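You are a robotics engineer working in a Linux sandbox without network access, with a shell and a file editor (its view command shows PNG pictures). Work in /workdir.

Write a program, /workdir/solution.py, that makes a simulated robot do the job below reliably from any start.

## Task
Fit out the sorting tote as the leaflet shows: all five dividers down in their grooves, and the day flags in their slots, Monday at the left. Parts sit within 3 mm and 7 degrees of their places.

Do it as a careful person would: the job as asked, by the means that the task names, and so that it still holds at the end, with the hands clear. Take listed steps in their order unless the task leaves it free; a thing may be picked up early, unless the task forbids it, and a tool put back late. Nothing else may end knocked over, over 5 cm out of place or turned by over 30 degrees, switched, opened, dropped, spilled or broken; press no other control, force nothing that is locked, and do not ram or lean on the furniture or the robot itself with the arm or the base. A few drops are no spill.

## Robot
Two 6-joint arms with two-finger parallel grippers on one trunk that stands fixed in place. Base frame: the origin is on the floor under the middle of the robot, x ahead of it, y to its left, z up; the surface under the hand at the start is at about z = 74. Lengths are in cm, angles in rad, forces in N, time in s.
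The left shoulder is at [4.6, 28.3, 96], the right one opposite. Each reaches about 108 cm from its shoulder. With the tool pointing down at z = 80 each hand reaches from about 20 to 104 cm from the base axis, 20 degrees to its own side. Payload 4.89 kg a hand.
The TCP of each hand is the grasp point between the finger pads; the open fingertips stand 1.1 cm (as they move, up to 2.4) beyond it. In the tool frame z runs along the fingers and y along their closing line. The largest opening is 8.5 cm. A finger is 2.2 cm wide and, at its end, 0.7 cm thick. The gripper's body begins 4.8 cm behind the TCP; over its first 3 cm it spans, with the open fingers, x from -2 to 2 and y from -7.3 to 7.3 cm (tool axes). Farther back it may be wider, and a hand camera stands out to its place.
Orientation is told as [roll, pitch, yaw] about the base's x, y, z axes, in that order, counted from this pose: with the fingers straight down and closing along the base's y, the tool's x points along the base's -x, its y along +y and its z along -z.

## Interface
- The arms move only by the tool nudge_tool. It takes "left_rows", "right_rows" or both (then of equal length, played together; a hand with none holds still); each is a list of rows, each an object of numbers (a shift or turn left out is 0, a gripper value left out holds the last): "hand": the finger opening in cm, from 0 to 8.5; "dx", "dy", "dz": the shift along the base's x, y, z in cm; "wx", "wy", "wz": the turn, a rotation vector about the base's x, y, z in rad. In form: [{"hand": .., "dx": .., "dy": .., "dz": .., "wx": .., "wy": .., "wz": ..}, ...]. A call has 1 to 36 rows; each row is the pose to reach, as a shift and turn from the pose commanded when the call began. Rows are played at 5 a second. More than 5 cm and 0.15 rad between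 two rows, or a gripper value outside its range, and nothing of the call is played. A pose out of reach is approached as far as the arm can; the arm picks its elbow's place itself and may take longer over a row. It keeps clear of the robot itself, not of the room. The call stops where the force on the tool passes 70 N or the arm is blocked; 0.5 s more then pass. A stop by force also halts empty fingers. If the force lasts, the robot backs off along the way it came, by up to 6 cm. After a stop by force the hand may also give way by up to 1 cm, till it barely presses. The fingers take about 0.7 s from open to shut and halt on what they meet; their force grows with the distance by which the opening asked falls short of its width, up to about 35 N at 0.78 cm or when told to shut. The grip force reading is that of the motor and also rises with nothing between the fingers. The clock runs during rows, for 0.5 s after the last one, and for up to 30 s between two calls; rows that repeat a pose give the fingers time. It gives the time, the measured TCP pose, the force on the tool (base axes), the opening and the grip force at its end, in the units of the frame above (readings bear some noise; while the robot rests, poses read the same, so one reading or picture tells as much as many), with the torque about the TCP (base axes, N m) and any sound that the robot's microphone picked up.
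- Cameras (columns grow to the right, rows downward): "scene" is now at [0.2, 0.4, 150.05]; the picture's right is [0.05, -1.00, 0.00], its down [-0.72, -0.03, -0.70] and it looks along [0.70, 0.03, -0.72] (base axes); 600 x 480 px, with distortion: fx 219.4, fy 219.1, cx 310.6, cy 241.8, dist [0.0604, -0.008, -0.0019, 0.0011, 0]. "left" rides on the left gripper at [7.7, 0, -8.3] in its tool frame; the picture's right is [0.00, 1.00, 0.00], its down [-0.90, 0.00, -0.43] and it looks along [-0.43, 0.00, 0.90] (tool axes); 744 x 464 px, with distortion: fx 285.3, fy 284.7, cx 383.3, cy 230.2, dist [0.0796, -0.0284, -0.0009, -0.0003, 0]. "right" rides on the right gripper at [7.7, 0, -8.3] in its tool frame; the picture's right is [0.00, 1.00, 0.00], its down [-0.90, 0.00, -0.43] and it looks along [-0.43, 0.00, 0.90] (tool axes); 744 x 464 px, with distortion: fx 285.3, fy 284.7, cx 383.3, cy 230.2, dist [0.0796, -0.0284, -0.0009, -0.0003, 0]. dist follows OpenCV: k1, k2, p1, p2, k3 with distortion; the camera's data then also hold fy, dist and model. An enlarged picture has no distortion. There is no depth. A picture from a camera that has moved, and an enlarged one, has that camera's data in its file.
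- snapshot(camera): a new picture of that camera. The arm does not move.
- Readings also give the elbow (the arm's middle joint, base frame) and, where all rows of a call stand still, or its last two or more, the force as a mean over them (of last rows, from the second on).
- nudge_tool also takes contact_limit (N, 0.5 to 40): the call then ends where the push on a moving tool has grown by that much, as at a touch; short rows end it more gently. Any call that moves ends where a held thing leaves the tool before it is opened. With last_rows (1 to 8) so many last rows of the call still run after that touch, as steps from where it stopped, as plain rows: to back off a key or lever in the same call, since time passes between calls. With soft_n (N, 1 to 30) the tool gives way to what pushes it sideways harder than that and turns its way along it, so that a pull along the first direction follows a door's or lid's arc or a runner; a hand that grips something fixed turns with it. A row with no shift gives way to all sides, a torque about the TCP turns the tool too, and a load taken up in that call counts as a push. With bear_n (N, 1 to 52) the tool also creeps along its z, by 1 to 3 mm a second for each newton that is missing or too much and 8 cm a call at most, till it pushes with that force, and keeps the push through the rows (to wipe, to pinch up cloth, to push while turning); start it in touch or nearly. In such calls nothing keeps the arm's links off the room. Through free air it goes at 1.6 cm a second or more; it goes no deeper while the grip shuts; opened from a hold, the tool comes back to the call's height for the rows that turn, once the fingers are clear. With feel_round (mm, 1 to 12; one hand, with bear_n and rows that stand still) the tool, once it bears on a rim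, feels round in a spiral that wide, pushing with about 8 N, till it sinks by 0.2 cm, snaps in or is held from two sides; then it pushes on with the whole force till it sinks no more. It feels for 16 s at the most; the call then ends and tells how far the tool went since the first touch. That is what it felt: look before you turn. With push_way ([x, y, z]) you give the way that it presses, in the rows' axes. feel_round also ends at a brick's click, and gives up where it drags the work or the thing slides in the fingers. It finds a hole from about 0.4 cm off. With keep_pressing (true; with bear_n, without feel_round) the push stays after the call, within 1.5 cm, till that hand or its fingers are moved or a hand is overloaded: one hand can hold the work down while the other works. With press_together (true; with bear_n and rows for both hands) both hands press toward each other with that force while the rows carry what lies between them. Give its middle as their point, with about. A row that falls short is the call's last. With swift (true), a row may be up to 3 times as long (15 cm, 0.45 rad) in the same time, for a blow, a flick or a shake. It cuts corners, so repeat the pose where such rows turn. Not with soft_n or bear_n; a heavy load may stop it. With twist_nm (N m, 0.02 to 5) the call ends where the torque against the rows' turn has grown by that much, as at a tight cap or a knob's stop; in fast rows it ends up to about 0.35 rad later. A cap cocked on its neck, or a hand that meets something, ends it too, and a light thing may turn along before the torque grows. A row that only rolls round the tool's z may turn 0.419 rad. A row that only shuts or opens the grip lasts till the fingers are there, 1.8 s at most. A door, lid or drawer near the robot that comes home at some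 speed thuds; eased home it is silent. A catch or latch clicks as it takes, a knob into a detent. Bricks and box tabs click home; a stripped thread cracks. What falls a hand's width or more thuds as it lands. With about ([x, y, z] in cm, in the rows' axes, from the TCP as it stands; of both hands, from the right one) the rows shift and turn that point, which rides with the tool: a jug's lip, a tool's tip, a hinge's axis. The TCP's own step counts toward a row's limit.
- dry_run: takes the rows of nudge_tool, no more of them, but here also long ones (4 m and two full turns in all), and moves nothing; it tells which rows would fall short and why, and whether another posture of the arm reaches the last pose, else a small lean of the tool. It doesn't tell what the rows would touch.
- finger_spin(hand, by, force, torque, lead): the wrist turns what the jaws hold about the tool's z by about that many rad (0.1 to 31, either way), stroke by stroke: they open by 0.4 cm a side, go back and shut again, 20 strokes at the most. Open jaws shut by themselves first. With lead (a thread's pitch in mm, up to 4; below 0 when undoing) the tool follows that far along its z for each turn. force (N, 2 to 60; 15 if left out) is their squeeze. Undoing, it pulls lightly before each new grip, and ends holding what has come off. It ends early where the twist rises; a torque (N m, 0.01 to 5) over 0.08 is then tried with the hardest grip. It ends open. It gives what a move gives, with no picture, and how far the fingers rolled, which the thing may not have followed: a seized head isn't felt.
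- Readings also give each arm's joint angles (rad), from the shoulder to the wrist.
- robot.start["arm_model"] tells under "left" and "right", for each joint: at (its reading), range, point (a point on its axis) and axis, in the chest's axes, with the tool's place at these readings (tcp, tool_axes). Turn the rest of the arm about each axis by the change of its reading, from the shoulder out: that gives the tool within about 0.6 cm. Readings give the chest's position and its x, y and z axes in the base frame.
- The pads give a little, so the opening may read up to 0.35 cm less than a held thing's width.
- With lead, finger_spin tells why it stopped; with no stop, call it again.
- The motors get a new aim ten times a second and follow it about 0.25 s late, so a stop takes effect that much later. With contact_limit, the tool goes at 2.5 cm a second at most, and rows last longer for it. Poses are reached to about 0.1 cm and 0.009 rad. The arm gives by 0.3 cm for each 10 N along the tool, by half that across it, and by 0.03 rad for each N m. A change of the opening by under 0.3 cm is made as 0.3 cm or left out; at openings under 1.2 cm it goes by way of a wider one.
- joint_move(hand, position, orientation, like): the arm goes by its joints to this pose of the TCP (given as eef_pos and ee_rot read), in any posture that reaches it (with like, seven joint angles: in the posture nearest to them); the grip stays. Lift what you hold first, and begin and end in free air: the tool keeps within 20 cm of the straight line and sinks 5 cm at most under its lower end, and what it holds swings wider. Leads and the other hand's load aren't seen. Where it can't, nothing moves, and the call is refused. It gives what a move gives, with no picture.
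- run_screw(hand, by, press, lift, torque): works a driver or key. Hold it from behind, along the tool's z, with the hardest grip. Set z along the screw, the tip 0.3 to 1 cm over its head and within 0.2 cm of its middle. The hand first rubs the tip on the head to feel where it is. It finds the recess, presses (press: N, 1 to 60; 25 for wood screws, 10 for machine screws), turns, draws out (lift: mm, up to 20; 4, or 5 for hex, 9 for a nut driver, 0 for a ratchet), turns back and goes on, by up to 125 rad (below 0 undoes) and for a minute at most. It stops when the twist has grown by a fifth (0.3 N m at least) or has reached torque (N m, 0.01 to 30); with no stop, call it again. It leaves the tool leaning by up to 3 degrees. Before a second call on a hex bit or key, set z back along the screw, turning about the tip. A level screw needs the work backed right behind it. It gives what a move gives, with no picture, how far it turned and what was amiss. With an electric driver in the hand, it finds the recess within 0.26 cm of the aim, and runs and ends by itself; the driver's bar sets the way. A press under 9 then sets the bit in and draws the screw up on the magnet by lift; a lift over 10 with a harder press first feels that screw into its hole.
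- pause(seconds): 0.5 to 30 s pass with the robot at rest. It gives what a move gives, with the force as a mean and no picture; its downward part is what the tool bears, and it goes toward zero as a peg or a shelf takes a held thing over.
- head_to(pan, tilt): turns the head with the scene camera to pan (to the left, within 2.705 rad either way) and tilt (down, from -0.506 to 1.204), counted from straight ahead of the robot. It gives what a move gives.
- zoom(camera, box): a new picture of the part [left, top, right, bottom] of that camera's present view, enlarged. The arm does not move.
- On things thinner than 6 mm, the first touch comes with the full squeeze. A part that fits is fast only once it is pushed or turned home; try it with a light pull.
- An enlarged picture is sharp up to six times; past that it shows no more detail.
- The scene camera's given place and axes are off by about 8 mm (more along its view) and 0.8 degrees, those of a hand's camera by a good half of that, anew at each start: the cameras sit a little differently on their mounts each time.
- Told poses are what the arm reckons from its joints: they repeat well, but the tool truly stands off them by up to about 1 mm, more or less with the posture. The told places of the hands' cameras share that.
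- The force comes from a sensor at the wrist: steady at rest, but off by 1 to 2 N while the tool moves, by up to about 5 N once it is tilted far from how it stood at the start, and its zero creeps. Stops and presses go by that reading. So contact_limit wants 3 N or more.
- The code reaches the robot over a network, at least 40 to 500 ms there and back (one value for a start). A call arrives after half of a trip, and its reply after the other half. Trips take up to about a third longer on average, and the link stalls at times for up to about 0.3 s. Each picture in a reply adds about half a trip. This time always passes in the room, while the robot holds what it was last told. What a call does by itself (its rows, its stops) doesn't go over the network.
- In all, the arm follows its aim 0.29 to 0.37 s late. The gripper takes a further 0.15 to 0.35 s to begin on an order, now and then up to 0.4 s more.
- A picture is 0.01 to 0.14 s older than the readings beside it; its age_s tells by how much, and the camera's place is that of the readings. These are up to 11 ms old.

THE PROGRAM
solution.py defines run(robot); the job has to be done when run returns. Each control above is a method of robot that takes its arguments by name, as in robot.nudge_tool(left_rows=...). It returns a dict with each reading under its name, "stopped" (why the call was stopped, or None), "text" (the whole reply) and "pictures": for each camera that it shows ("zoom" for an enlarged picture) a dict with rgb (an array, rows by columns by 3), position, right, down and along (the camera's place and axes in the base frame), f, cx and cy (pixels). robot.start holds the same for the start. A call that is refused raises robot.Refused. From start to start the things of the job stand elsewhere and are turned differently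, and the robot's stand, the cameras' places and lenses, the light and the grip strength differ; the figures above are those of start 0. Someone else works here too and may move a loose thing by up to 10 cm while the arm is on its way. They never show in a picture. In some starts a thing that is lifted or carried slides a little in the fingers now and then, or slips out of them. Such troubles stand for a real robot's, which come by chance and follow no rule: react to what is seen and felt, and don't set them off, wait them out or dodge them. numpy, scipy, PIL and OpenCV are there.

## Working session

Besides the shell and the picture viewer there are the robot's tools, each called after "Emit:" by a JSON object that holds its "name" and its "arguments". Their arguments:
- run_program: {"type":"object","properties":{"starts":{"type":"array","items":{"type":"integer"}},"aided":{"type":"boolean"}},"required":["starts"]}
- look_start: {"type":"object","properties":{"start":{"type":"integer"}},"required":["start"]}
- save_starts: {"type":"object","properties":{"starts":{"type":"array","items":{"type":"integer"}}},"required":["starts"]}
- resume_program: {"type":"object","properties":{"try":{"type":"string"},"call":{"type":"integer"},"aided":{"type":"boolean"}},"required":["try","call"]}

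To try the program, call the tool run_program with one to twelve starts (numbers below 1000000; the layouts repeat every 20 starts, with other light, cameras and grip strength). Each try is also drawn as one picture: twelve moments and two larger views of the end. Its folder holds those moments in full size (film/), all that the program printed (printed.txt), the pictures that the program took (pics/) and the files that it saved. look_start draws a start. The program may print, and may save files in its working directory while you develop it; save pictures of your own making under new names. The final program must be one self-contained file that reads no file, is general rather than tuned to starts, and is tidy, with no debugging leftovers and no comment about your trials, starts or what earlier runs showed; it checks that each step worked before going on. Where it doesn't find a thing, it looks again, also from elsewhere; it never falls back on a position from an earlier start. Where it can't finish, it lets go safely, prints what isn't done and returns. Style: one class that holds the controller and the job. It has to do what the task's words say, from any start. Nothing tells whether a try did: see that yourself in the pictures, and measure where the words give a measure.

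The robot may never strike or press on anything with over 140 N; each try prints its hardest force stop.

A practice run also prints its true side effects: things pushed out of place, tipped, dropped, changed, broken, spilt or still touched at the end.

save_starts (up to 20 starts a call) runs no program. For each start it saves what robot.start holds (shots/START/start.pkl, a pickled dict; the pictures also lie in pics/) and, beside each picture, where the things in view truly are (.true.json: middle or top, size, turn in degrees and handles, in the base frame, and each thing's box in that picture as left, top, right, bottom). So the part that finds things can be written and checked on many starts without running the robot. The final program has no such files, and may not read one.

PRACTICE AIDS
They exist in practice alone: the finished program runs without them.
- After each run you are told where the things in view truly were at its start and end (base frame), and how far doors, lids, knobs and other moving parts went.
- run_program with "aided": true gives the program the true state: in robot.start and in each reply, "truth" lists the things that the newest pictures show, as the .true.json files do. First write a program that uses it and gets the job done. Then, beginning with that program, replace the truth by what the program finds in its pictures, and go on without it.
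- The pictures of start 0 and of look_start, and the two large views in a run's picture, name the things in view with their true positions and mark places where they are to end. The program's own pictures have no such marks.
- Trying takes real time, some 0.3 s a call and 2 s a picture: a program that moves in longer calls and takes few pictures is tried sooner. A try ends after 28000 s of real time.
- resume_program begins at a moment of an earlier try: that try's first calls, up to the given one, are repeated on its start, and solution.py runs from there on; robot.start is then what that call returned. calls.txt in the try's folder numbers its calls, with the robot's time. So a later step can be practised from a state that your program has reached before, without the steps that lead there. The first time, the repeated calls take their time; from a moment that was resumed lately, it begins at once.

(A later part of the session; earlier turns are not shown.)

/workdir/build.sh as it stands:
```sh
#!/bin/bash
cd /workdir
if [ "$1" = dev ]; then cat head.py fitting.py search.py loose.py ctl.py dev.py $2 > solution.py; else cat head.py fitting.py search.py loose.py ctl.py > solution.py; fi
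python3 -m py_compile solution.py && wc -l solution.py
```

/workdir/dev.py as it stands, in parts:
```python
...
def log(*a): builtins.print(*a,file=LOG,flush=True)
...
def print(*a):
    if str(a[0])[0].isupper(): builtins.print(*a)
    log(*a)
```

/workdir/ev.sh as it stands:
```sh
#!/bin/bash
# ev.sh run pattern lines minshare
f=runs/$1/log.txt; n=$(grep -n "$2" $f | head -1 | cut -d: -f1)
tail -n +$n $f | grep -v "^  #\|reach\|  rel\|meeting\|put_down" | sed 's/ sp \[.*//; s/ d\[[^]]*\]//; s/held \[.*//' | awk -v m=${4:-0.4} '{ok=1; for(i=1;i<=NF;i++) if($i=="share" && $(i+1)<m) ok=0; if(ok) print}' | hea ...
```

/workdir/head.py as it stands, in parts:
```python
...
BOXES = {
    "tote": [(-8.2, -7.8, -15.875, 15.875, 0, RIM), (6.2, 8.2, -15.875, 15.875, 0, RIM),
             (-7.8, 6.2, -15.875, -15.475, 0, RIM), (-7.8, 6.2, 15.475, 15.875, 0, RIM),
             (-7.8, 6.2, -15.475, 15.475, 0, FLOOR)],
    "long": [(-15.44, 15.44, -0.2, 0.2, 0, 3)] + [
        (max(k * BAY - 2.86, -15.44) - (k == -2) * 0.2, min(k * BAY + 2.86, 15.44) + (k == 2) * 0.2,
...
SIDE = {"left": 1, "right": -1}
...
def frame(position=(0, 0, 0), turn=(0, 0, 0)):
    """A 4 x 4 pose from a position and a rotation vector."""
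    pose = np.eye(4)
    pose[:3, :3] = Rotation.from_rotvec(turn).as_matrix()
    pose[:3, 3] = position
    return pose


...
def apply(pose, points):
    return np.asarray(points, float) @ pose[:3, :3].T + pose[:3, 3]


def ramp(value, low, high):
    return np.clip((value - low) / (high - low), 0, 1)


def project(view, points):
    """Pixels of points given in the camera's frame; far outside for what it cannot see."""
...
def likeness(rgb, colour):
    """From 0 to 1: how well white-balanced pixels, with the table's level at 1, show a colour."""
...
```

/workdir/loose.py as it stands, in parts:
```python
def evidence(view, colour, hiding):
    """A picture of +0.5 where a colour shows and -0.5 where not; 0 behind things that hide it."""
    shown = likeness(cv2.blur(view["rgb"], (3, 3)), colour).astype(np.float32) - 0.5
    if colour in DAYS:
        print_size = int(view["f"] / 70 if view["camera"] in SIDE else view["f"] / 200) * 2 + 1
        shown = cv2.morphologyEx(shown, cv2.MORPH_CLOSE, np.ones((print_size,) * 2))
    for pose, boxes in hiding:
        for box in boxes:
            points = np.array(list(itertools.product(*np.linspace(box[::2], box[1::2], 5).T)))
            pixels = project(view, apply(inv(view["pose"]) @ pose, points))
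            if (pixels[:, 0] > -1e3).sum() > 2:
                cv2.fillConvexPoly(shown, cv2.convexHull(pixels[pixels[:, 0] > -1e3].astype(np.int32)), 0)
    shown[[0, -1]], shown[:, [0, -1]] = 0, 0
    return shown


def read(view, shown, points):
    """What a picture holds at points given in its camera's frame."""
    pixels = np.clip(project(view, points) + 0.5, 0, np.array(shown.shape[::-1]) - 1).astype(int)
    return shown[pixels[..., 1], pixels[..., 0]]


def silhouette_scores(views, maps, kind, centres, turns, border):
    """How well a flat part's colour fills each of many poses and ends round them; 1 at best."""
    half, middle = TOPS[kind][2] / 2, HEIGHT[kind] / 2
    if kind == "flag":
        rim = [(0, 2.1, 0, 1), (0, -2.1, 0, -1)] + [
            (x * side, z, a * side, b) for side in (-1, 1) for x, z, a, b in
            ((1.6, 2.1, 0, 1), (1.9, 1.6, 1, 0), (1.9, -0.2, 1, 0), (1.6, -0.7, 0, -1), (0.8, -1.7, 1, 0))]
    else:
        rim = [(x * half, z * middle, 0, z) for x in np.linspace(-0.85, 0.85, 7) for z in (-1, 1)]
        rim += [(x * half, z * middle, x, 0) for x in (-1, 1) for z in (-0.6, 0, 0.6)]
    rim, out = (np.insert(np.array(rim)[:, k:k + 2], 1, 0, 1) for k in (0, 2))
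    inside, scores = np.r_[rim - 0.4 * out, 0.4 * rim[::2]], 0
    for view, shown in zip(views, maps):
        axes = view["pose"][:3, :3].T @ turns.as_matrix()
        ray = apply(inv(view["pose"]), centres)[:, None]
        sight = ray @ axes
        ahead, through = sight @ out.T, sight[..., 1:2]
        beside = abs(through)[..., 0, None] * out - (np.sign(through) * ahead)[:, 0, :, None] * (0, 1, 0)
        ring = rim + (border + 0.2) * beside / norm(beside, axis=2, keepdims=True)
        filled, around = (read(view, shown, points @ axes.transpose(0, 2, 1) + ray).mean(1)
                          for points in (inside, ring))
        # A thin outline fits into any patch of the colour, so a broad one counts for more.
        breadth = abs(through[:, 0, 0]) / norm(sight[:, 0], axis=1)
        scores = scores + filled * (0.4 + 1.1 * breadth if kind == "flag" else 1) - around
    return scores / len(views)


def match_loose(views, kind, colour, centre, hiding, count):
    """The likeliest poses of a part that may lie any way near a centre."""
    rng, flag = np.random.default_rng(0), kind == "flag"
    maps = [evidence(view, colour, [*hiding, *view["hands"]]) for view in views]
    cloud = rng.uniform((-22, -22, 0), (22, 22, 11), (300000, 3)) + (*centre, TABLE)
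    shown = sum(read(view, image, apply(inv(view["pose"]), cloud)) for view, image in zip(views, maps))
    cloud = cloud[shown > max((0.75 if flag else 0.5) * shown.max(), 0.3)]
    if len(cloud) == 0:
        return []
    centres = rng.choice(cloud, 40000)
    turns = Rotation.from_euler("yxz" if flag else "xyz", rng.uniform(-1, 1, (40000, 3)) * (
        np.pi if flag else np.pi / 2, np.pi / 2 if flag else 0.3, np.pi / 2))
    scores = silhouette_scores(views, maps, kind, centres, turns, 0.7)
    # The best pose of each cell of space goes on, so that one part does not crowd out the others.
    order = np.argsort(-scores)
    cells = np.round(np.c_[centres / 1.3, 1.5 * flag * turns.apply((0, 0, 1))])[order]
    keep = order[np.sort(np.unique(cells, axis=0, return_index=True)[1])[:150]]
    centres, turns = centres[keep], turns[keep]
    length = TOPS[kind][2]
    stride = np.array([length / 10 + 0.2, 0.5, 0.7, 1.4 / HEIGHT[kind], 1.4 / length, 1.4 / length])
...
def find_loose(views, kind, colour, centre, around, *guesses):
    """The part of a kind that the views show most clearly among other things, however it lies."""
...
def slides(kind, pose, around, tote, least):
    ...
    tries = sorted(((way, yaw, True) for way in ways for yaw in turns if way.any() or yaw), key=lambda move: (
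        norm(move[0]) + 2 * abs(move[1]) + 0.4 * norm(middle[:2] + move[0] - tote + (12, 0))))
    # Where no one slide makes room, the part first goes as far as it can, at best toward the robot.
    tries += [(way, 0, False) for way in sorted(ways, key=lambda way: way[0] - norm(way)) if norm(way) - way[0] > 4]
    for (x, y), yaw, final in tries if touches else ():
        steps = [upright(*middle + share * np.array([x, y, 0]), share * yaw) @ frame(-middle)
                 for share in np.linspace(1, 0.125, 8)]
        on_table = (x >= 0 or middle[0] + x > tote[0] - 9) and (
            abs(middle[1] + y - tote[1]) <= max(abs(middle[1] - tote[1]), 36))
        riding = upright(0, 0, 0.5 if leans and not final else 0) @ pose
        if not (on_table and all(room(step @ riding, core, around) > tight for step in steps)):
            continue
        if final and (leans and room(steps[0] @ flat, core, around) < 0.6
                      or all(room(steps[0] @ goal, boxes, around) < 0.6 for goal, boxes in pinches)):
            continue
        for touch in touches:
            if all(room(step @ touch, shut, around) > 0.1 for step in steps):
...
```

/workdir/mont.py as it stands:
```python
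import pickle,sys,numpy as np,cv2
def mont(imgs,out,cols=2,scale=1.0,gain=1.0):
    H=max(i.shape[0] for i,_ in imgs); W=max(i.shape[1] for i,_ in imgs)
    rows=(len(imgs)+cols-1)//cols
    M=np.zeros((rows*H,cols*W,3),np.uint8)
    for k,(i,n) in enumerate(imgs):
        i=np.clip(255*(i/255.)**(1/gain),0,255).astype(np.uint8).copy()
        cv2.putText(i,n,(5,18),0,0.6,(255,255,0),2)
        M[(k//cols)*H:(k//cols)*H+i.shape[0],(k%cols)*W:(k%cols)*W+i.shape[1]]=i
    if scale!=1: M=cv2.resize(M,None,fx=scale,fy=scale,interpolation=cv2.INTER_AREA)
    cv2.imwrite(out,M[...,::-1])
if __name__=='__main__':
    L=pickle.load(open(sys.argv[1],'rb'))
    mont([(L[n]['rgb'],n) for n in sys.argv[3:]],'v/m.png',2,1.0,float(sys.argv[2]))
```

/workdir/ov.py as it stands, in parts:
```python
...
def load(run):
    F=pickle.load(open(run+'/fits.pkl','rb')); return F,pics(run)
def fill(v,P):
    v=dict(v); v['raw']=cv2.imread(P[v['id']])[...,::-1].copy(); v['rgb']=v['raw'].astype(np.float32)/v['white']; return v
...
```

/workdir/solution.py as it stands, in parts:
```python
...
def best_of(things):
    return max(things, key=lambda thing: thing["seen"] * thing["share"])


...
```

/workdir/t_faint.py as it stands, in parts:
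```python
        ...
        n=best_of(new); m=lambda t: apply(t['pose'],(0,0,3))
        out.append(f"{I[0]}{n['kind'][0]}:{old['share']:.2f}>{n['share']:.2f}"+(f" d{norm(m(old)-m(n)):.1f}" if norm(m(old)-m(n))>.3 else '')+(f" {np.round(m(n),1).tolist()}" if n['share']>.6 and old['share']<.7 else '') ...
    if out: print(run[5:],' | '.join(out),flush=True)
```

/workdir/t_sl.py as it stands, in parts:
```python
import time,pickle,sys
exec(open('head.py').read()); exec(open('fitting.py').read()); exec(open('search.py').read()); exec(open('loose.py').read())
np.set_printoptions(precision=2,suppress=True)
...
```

```bash
cd /workdir && ./ev.sh 021_start7 DROPPED 22 0.4; echo; grep -n "^> drag" -B7 runs/021_start4/log.txt | cut -c1-200 | sed -n 1,34p; python3 - <<'E'
from ov import *
ims=[]
for r in ('021_start7','021_start9','021_start4'):
    F,P=load('runs/'+r)
    I=[i for i,f in enumerate(F) if f['before'][0].get('faint')]
    f=F[I[0] if r[-1]!='4' else I[-1]]
    for k in (1,4): ims.append((fill(f['views'][k],P)['raw'],r))
mont(ims,'v/m.jpg',3,.8,1.2)
E
```

```text
DROPPED
> carry long divider = False 
> bring long divider = False 
> obtain long divider = False 
 fit35 [15] tote blue [68.87 -4.57 74.01 | -0.000 0.000 -0.241] seen 192 share 0.99 span 1.0
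> find_tote  = obj 
 fit43 [15] leaflet grey [83.12 -5.72 74.54 | 0.310 -0.015 1.591] seen 122 share 0.50 span 0.8
> find_leaflet  = [83.12 -5.72 74.54 | 0.310 -0.015 1.591] 
> survey  = list5 
> find_stray long divider = None 
EV nostray
> search long divider = None 
 fit125 [28] tote blue [68.87 -4.57 74.00 | 0.000 0.000 -0.241] seen 192 share 0.99 span 1.0
> find_tote  = obj 
 fit133 [28] leaflet grey [83.13 -5.72 74.53 | 0.310 -0.015 1.592] seen 120 share 0.49 span 0.8
> find_leaflet  = [83.13 -5.72 74.53 | 0.310 -0.015 1.592] 
> survey  = list5 
 fit144 [29, 30, 31, 32, 33] long grey [83.64 18.86 74.64 | -0.001 0.004 -0.007] seen 938 share 0.54 span 0.6
 fit145 [29, 30, 31, 32, 33] long grey [83.65 18.86 80.65 | -3.140 -0.004 3.135] seen 924 share 0.53 span 0.6
> survey  = list5 
 fit149 [34, 35, 36, 37, 38] long grey [83.01 0.25 74.37 | -0.932 0.003 -1.564] seen 1355 share 0.47 span 1.0
 fit150 [34, 35, 36, 37, 38] long grey [87.69 0.25 78.12 | -2.252 -0.002 1.578] seen 1290 share 0.45 span 1.0

199- fit85 [32, 33, 34, 35, 36] long grey [59.46 46.46 74.41 | -0.514 -0.001 -0.164] d[-0.20 0.35 -0.22 | 0.035 0.021 0.023] seen 883 share 0.36 span 1.0 sp [0.026 0.031 0.046 0.002 0.001 0.001]
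200- fit86 [32, 33, 34, 35, 36] long grey [60.24 49.54 79.49 | -2.586 0.002 2.978] d[-0.20 0.42 0.25 | 0.008 0.020 -0.023] seen 854 share 0.36 span 1.0 sp [0.033 0.047 0.06  0.003 0.001 0.001]
201- fit87 [32, 33, 34, 35, 36] long grey [59.45 46.43 74.10 | -0.852 0.001 -0.163] d[-0.04 0.22 -0.11 | 0.137 -0.005 0.003] seen 893 share 0.37 span 1.0 sp [0.027 0.032 0.031 0.004 0.001 0.001]
202- fit88 [32, 33, 34, 35, 36] long grey [60.20 50.84 78.16 | -2.298 -0.001 2.978] d[0.05 -0.71 0.14 | -0.146 -0.005 -0.003] seen 864 share 0.38 span 1.0 sp [0.026 0.043 0.033 0.004 0.001 0.002]
203-> find_stray long divider = [65.08 51.47 74.20 | -1.571 0.000 2.978] held [-0.03 0.00 -5.79 | 0.000 0.002 0.000]
204-EV stray(e0.0,t90/90,z74.2)
205-> choices long divider = list0 held [-0.03 0.00 -5.79 | 0.000 0.002 0.000]
206:> drag long divider = None held [-0.03 0.00 -5.79 | 0.000 0.002 0.000]
--
255- fit118 [43, 44, 45, 46, 47] long grey [60.81 46.24 74.30 | -0.460 -0.001 -0.164] d[-0.04 0.19 -0.15 | 0.000 0.015 0.022] seen 704 share 0.31 span 1.0 sp [0.029 0.031 0.05  0.003 0.001 0.001]
256- fit119 [43, 44, 45, 46, 47] long grey [61.36 48.79 79.79 | -2.693 0.001 2.977] d[-0.19 0.09 0.08 | -0.011 0.015 -0.022] seen 691 share 0.32 span 1.0 sp [0.031 0.035 0.051 0.003 0.001 0.001]
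257- fit120 [43, 44, 45, 46, 47] long grey [58.89 52.48 73.94 | 1.502 -0.001 -0.163] d[-0.08 -1.65 0.08 | -0.228 -0.015 -0.029] seen 1244 share 0.65 span 1.0 sp [0.024 0.032 0.024 0.003 0.001 0.001]
258- fit121 [43, 44, 45, 46, 47] long grey [58.19 46.52 74.12 | 1.579 0.003 2.978] d[-0.15 -0.53 0.03 | 0.168 -0.016 0.026] seen 1017 share 0.57 span 0.7 sp [0.024 0.035 0.024 0.005 0.001 0.002]
259-> find_stray long divider = [65.08 51.45 74.20 | -1.571 0.000 2.977] held [-0.03 0.00 -5.79 | 0.000 0.002 0.000]
260-EV stray(e0.0,t90/90,z74.2)
261-> choices long divider = list0 held [-0.03 0.00 -5.79 | 0.000 0.002 0.000]
262:> drag long divider = None held [-0.03 0.00 -5.79 | 0.000 0.002 0.000]
--
311- fit151 [54, 55, 56, 57, 58] long grey [62.82 39.29 74.83 | 0.109 0.000 -0.150] d[-0.27 0.05 0.07 | 0.015 -0.042 0.009] seen 517 share 0.28 span 0.6 sp [0.057 0.03  0.07  0.002 0.003 0.001]
312- fit152 [54, 55, 56, 57, 58] long grey [63.42 38.54 80.80 | 3.032 0.000 2.991] d[-0.18 -0.03 -0.10 | -0.016 -0.043 -0.009] seen 515 share 0.30 span 0.6 sp [0.064 0.031 0.072 0.002 0.002 0.001]
313- fit153 [54, 55, 56, 57, 58] long grey [64.73 51.48 74.06 | 1.500 -0.005 -0.166] d[0.58 -1.05 -0.27 | -0.085 0.005 0.004] seen 1491 share 0.81 span 1.0 sp [0.024 0.027 0.024 0.002 0.001 0.001]
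314- fit154 [54, 55, 56, 57, 58] long grey [63.74 45.58 74.48 | 1.642 0.004 2.976] d[-0.60 -0.55 0.30 | 0.086 0.005 -0.004] seen 1295 share 0.75 span 1.0 sp [0.024 0.031 0.024 0.002 0.001 0.001]
315-> find_stray long divider = [64.73 51.49 74.28 | 1.571 0.000 -0.166] held [-0.03 0.00 -5.79 | 0.000 0.002 0.000]
316-EV stray(e0.4,t90/90,z74.2)
317-> choices long divider = list0 held [-0.03 0.00 -5.79 | 0.000 0.002 0.000]
318:> drag long divider = None held [-0.03 0.00 -5.79 | 0.000 0.002 0.000]
--
367- fit184 [65, 66, 67, 68, 69] long grey [63.35 45.78 74.31 | -0.745 -0.002 -0.165] d[0.22 0.16 0.26 | -0.005 -0.007 0.004] seen 877 share 0.39 span 1.0 sp [0.025 0.033 0.036 0.004 0.001 0.001]
368- fit185 [65, 66, 67, 68, 69] long grey [64.09 49.80 78.69 | -2.393 0.003 2.976] d[-0.26 0.23 -0.25 | 0.010 -0.008 -0.003] seen 914 share 0.43 span 1.0 sp [0.026 0.043 0.035 0.004 0.001 0.001]
369- fit186 [65, 66, 67, 68, 69] long grey [59.22 46.34 74.27 | -1.637 -0.002 -0.166] d[0.43 0.15 0.09 | -0.230 -0.010 0.055] seen 981 share 0.54 span 0.6 sp [0.027 0.038 0.024 0.003 0.001 0.002]
370- fit187 [65, 66, 67, 68, 69] long grey [60.02 52.28 73.89 | -1.505 0.003 2.976] d[-0.12 1.48 0.06 | 0.229 -0.010 -0.055] seen 953 share 0.52 span 0.6 sp [0.027 0.036 0.024 0.003 0.001 0.002]
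371-> find_stray long divider = [65.12 51.44 74.20 | -1.571 0.000 2.976] held [-0.03 0.00 -5.79 | 0.000 0.002 0.000]
372-EV stray(e0.0,t90/90,z74.2)
373-> choices long divider = list0 held [-0.03 0.00 -5.79 | 0.000 0.002 0.000]
```

View /workdir/v/m.jpg

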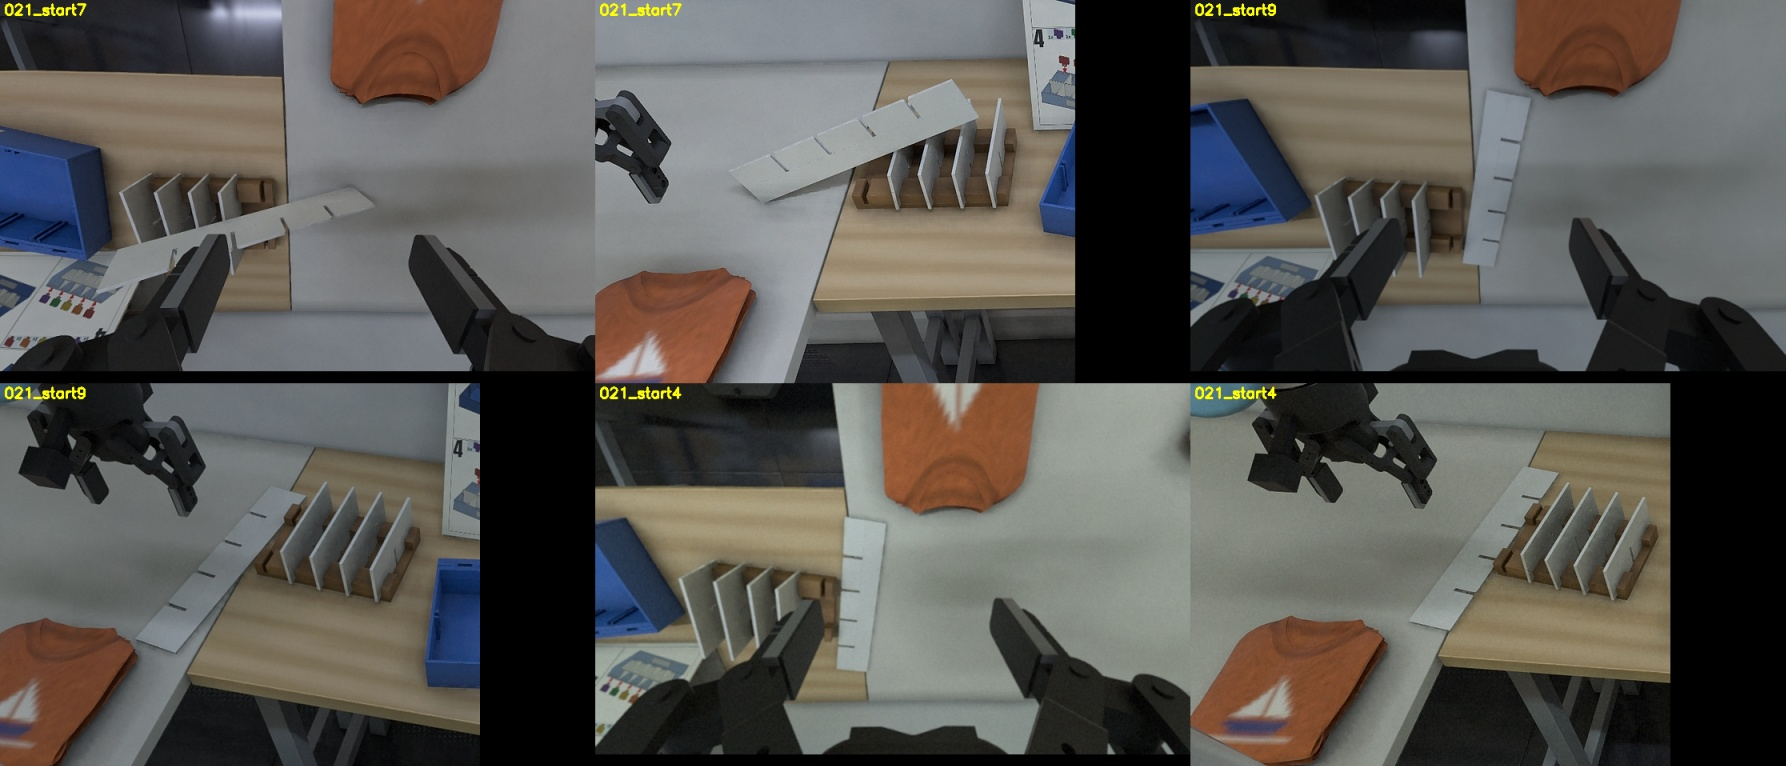

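```bash
cd /workdir && cat > t_ev.py <<'E'
from ov import *
import ov
exec(open('loose.py').read(),ov.__dict__)
def ev2(view,colour,hiding):
    rgb=cv2.blur(view['rgb'],(3,3)); shown=likeness(rgb,colour).astype(np.float32)
    size=(int(view['f']*(0.5 if view['camera'] in SIDE else 0.16)),)*2
    broad=cv2.blur(shown,size)+1e-3
    level=cv2.blur(shown*rgb[...,2],size)/broad+1e-3
    return shown*(1-ramp(broad,.45,.7)*ramp(rgb[...,2]/level,1.07,1.02))
ims=[]
for r in sys.argv[1:]:
    F,P=load('runs/'+r)
    I=[i for i,f in enumerate(F) if f['before'][0]['colour']=='grey' and np.allclose(f['before'][0]['give'],(1,1,1,.3,.3,.3))]
    f=F[I[0]]
    for k in (0,3,4):
        v=fill(f['views'][k],P); ims.append((np.repeat((ev2(v,'grey',[])*255).astype(np.uint8)[...,None],3,2),r))
mont(ims,'v/m.jpg',3,.55,1.2)
E
python3 t_ev.py 021_start7 021_start9 021_start4 017_start12
```

```text
(no output)
```

View /workdir/v/m.jpg

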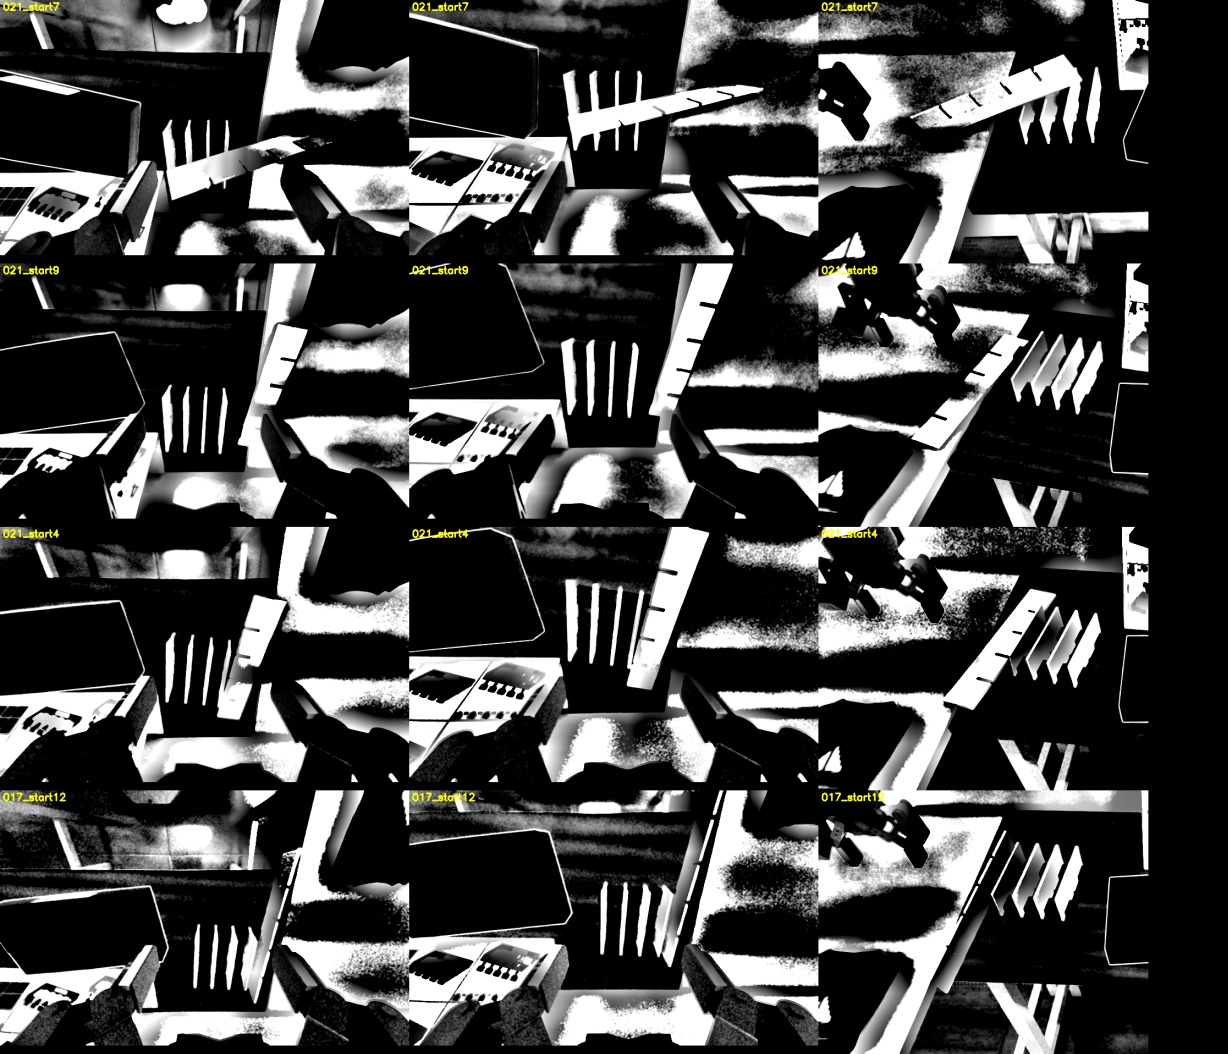

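```bash
cd /workdir && cp loose.py loose_old.py && python3 - <<'E'
def sub(f,a,b):
    s=open(f).read(); assert s.count(a)==1,(f,a,s.count(a)); open(f,'w').write(s.replace(a,b))
sub('loose.py','''    """A picture of +0.5 where a colour shows and -0.5 where not; 0 behind things that hide it."""
    shown = likeness(cv2.blur(view["rgb"], (3, 3)), colour).astype(np.float32) - 0.5
''','''    """Two pictures: +0.5 where a colour shows, -0.5 where not and 0 where it may be hidden; and the tone."""
    rgb = cv2.blur(view["rgb"], (3, 3))
    shown = likeness(rgb, colour).astype(np.float32) - 0.5
''')
sub('loose.py','''    shown[[0, -1]], shown[:, [0, -1]] = 0, 0
    return shown


def read(view, shown, points):
    """What a picture holds at points given in its camera's frame."""
    pixels = np.clip(project(view, points) + 0.5, 0, np.array(shown.shape[::-1]) - 1).astype(int)
    return shown[pixels[..., 1], pixels[..., 0]]
''','''    shown[[0, -1]], shown[:, [0, -1]] = 0, 0
    return np.array([shown, np.log(rgb[..., 2] + 0.02)])


def read(view, pictures, points):
    """What some pictures hold at points given in their camera's frame."""
    pixels = np.clip(project(view, points) + 0.5, 0, np.array(pictures.shape[:0:-1]) - 1).astype(int)
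    return pictures[:, pixels[..., 1], pixels[..., 0]]
''')
sub('loose.py','''    for view, shown in zip(views, maps):
        axes =''','''    for view, pictures in zip(views, maps):
        axes =''')
sub('loose.py','''        filled, around = (read(view, shown, points @ axes.transpose(0, 2, 1) + ray).mean(1)
                          for points in (inside, ring))
        # A thin outline fits into any patch of the colour, so a broad one counts for more.
        breadth = abs(through[:, 0, 0]) / norm(sight[:, 0], axis=1)
        scores = scores + filled * (0.4 + 1.1 * breadth if kind == "flag" else 1) - around
''','''        filled, around = (read(view, pictures, points @ axes.transpose(0, 2, 1) + ray) for points in (inside, ring))
        if kind == "flag":
            # A thin outline fits into any patch of the colour, so a broad one counts for more.
            breadth = abs(through[:, 0, 0]) / norm(sight[:, 0], axis=1)
            scores += filled[0].mean(1) * (0.4 + 1.1 * breadth) - around[0].mean(1)
        else:
            # On grey ground a divider stands out only by its even tone.
            own = np.average(filled[1], 1, np.maximum(filled[0], 1e-6))[:, None]
            even = [shown - 2 * np.maximum(shown, 0) * ramp(abs(tone - own), 0.04, 0.12)
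                    for shown, tone in (filled, around)]
            scores += np.maximum(filled[0].mean(1) - around[0].mean(1), even[0].mean(1) - even[1].mean(1))
''')
sub('loose.py','apply(inv(view["pose"]), cloud)) for view, image in zip(views, maps))','apply(inv(view["pose"]), cloud))[0] for view, image in zip(views, maps))')
sub('loose.py','np.pi / 2 if flag else 0.3, np.pi / 2))','np.pi / 2 if flag else 0.4, np.pi / 2))')
sub('loose.py','abs(middle[1] + y - tote[1]) <= max(abs(middle[1] - tote[1]), 36))','abs(middle[1] + y - tote[1]) <= max(abs(middle[1] - tote[1]) + 3.5, 36))')
E
cat > t_fl.py <<'E'
from ov import *
import ov,time
exec(open(os.environ.get('L','loose.py')).read(),ov.__dict__)
for run in sys.argv[1:]:
    run=run if run.startswith('runs') else 'runs/'+run
    if not os.path.exists(run+'/fits.pkl'): continue
    F,P=load(run); G={}
    for i,f in enumerate(F):
        b=f['before'][0]
        if b['colour']=='grey' and len(f['before'])==1 and np.allclose(b['give'],(1,1,1,.3,.3,.3)): G.setdefault(tuple(v['id'] for v in f['views']),[]).append(i)
    out=[]
    for ids,I in list(G.items())[:int(os.environ.get('N',4))]:
        f=F[I[0]]; V=[fill(v,P) for v in f['views']]; old=best_of([F[i]['after'][0] for i in I])
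        centre=np.mean([v['hands'][list(SIDE).index(v['camera'])][0][:2,3] for v in V[:4]],0)+(5,0)
        around=[(p,next((B for B in BOXES.values() if B==b),b)) for p,b in f['others']]
        t0=time.time(); n=ov.find_loose(V,old['kind'],'grey',centre,around); m=lambda t: apply(t['pose'],(0,0,3))
        if n is None: out.append(f"{I[0]}:{old['share']:.2f}>none"); continue
        out.append(f"{I[0]}{n['kind'][0]}:{old['share']:.2f}>{n['share']:.2f}"+(f" d{norm(m(old)-m(n)):.1f}" if norm(m(old)-m(n))>.3 else '')+(f" {np.round(m(n),1).tolist()}" if n['share']>.6 and old['share']<.7 else ''))
    if out: print(run[5:],' | '.join(out),f'{time.time()-t0:.0f}s',flush=True)
E
(N=4 python3 t_fl.py 021_start7 021_start9 020_start4 020_start0 > o1.txt &  N=4 python3 t_fl.py 021_start4 021_start1 021_start15 020_start1 > o2.txt; wait); cat o1.txt o2.txt
```

```text
021_start7 51l:0.32>0.90 d10.8 [72.2, 35.3, 82.3] | 140l:0.54>0.44 d5.1 | 148l:0.47>0.18 d21.0 | 157l:0.55>0.21 d17.7 6s
021_start9 60l:0.34>0.82 d15.6 [63.2, 51.1, 74.2] | 164l:0.37>0.35 d29.8 | 172l:0.61>0.18 d12.4 | 181:0.71>none 3s
020_start4 48l:0.34>0.93 d0.4 [65.6, 48.6, 74.2] | 140l:0.37>0.41 d20.9 | 148l:0.49>0.55 d1.8 | 157l:0.43>0.52 d2.4 9s
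020_start0 54l:0.61>0.87 [73.9, 37.3, 79.3] | 62l:0.60>0.87 [73.8, 37.3, 79.4] | 164l:0.61>0.12 d21.8 | 172l:0.61>0.32 d10.6 8s
021_start4 39l:0.89>0.89 | 47l:0.89>0.89 | 72l:0.58>0.52 d0.3 | 80l:0.89>0.90 8s
021_start1 45l:0.92>0.93 | 53l:0.85>0.82 | 78l:0.93>0.80 d0.4 | 86l:0.93>0.93 8s
021_start15 45l:0.55>0.88 d6.4 [77.4, 31.3, 74.2] | 53l:0.89>0.89 | 78l:0.86>0.89 | 86l:0.88>0.88 14s
020_start1 45l:0.37>0.92 d4.0 [69.5, 49.9, 74.2] | 53l:0.38>0.76 d3.0 [69.5, 49.9, 74.2] | 152l:0.42>0.22 d39.4 | 160l:0.40>0.27 d19.4 7s
```

```bash
cd /workdir && (N=6 timeout 570 python3 t_fl.py runs/017_* 015_start1 015_start3 015_start16 015_start18 > o1.txt &  N=6 timeout 570 python3 t_fl.py runs/018_* 019_start11 019_start17 019_start4 runs/020_start1[249] > o2.txt; wait); cat o1.txt o2.txt
```

```text
017_start12 51l:0.66>0.74 d1.6 [57.8, 42.7, 79.4] | 59l:0.66>0.91 [56.3, 42.9, 79.1] | 89s:0.77>0.94 | 97s:0.79>0.93 8s
017_start16 76s:0.84>0.99 | 84s:0.91>0.99 | 125s:0.94>0.97 | 133s:0.90>0.90 10s
017_start2 86s:0.81>0.93 | 94s:0.81>0.85 | 113s:0.83>0.93 | 121s:0.81>0.85 | 151s:0.53>0.57 d1.3 | 159s:0.48>0.61 [63.0, 26.0, 78.7] 11s
017_start3 36s:0.88>0.88 | 44s:0.93>0.95 | 75s:0.86>0.94 | 83s:0.84>0.90 | 105s:0.43>0.45 d5.9 | 113s:0.35>0.32 d3.2 5s
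017_start7 42l:0.79>0.94 | 50l:0.80>0.94 | 90s:0.88>0.95 | 98s:0.92>0.94 | 108s:0.86>0.92 | 116s:0.86>0.90 7s
017_start9 59s:0.80>0.92 | 67s:0.79>0.92 | 103s:0.41>0.44 d9.4 | 111s:0.40>0.36 d9.4 | 119s:0.50>0.67 d2.4 [72.9, -10.6, 78.4] | 127s:0.40>0.41 d6.7 8s
015_start1 43s:0.95>0.96 | 51s:0.96>0.97 | 78s:0.94>0.94 | 86s:0.98>0.98 9s
015_start3 44s:0.87>0.92 | 52s:0.82>0.83 | 62s:0.77>0.93 | 70s:0.79>0.82 | 80s:0.81>0.93 | 88s:0.82>0.85 7s
015_start16 76s:0.90>0.96 | 84s:0.95>0.98 | 103s:0.89>0.96 | 111s:0.95>0.98 | 130s:0.91>0.95 | 138s:0.95>0.98 9s
015_start18 45s:0.93>0.93 | 53s:0.95>0.95 | 92s:0.95>0.96 | 100s:0.97>0.98 10s
018_start0 49l:0.67>0.90 [59.6, 33.6, 77.3] | 150l:0.77>0.94 | 158l:0.32>0.42 d12.1 | 166l:0.71>0.92 | 174l:0.41>0.46 d1.1 | 197l:0.69>0.90 [59.6, 33.6, 77.3] 13s
018_start10 111s:0.97>0.97 | 119s:0.94>0.94 | 158s:0.67>0.74 [63.6, 27.3, 78.1] | 166s:0.85>0.97 | 201s:0.43>0.49 d22.3 | 209s:0.58>0.44 d3.9 5s
018_start13 113s:0.88>0.93 | 121s:0.96>0.96 9s
018_start4 43l:0.74>0.93 | 141l:0.83>0.95 | 149l:0.81>0.93 | 181l:0.27>0.42 d4.4 | 279l:0.48>0.51 d0.6 | 287l:0.42>0.51 d3.1 9s
018_start5 48s:0.51>0.77 d13.6 [72.6, 1.1, 74.1] | 56s:0.63>0.55 d8.9 | 80s:0.46>0.48 d24.1 | 88s:0.43>0.62 d14.7 [71.8, -5.5, 77.5] | 124s:0.79>0.89 | 132s:0.79>0.82 11s
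018_start8 57s:0.91>0.91 | 65s:0.93>0.94 | 105s:0.82>0.97 | 113s:0.89>0.98 7s
019_start11 91s:0.78>0.86 | 99s:0.91>0.95 | 133s:0.80>0.86 | 141s:0.90>0.94 | 175s:0.78>0.84 | 183s:0.91>0.94 7s
019_start17 80s:0.82>0.97 | 88s:0.82>0.96 | 136s:0.96>0.97 | 144s:0.96>0.97 8s
019_start4 43l:0.76>0.92 | 51l:0.75>0.92 | 76l:0.76>0.92 | 84l:0.76>0.92 | 109l:0.76>0.92 | 117l:0.75>0.93 13s
020_start12 54l:0.81>0.89 | 62l:0.82>0.88 7s
020_start14 45l:0.83>0.88 | 53l:0.82>0.87 6s
020_start19 46l:0.74>0.84 | 54l:0.77>0.91 6s
```

```bash
cd /workdir && ./build.sh dev exp8.py
```

```text
1334 solution.py
```

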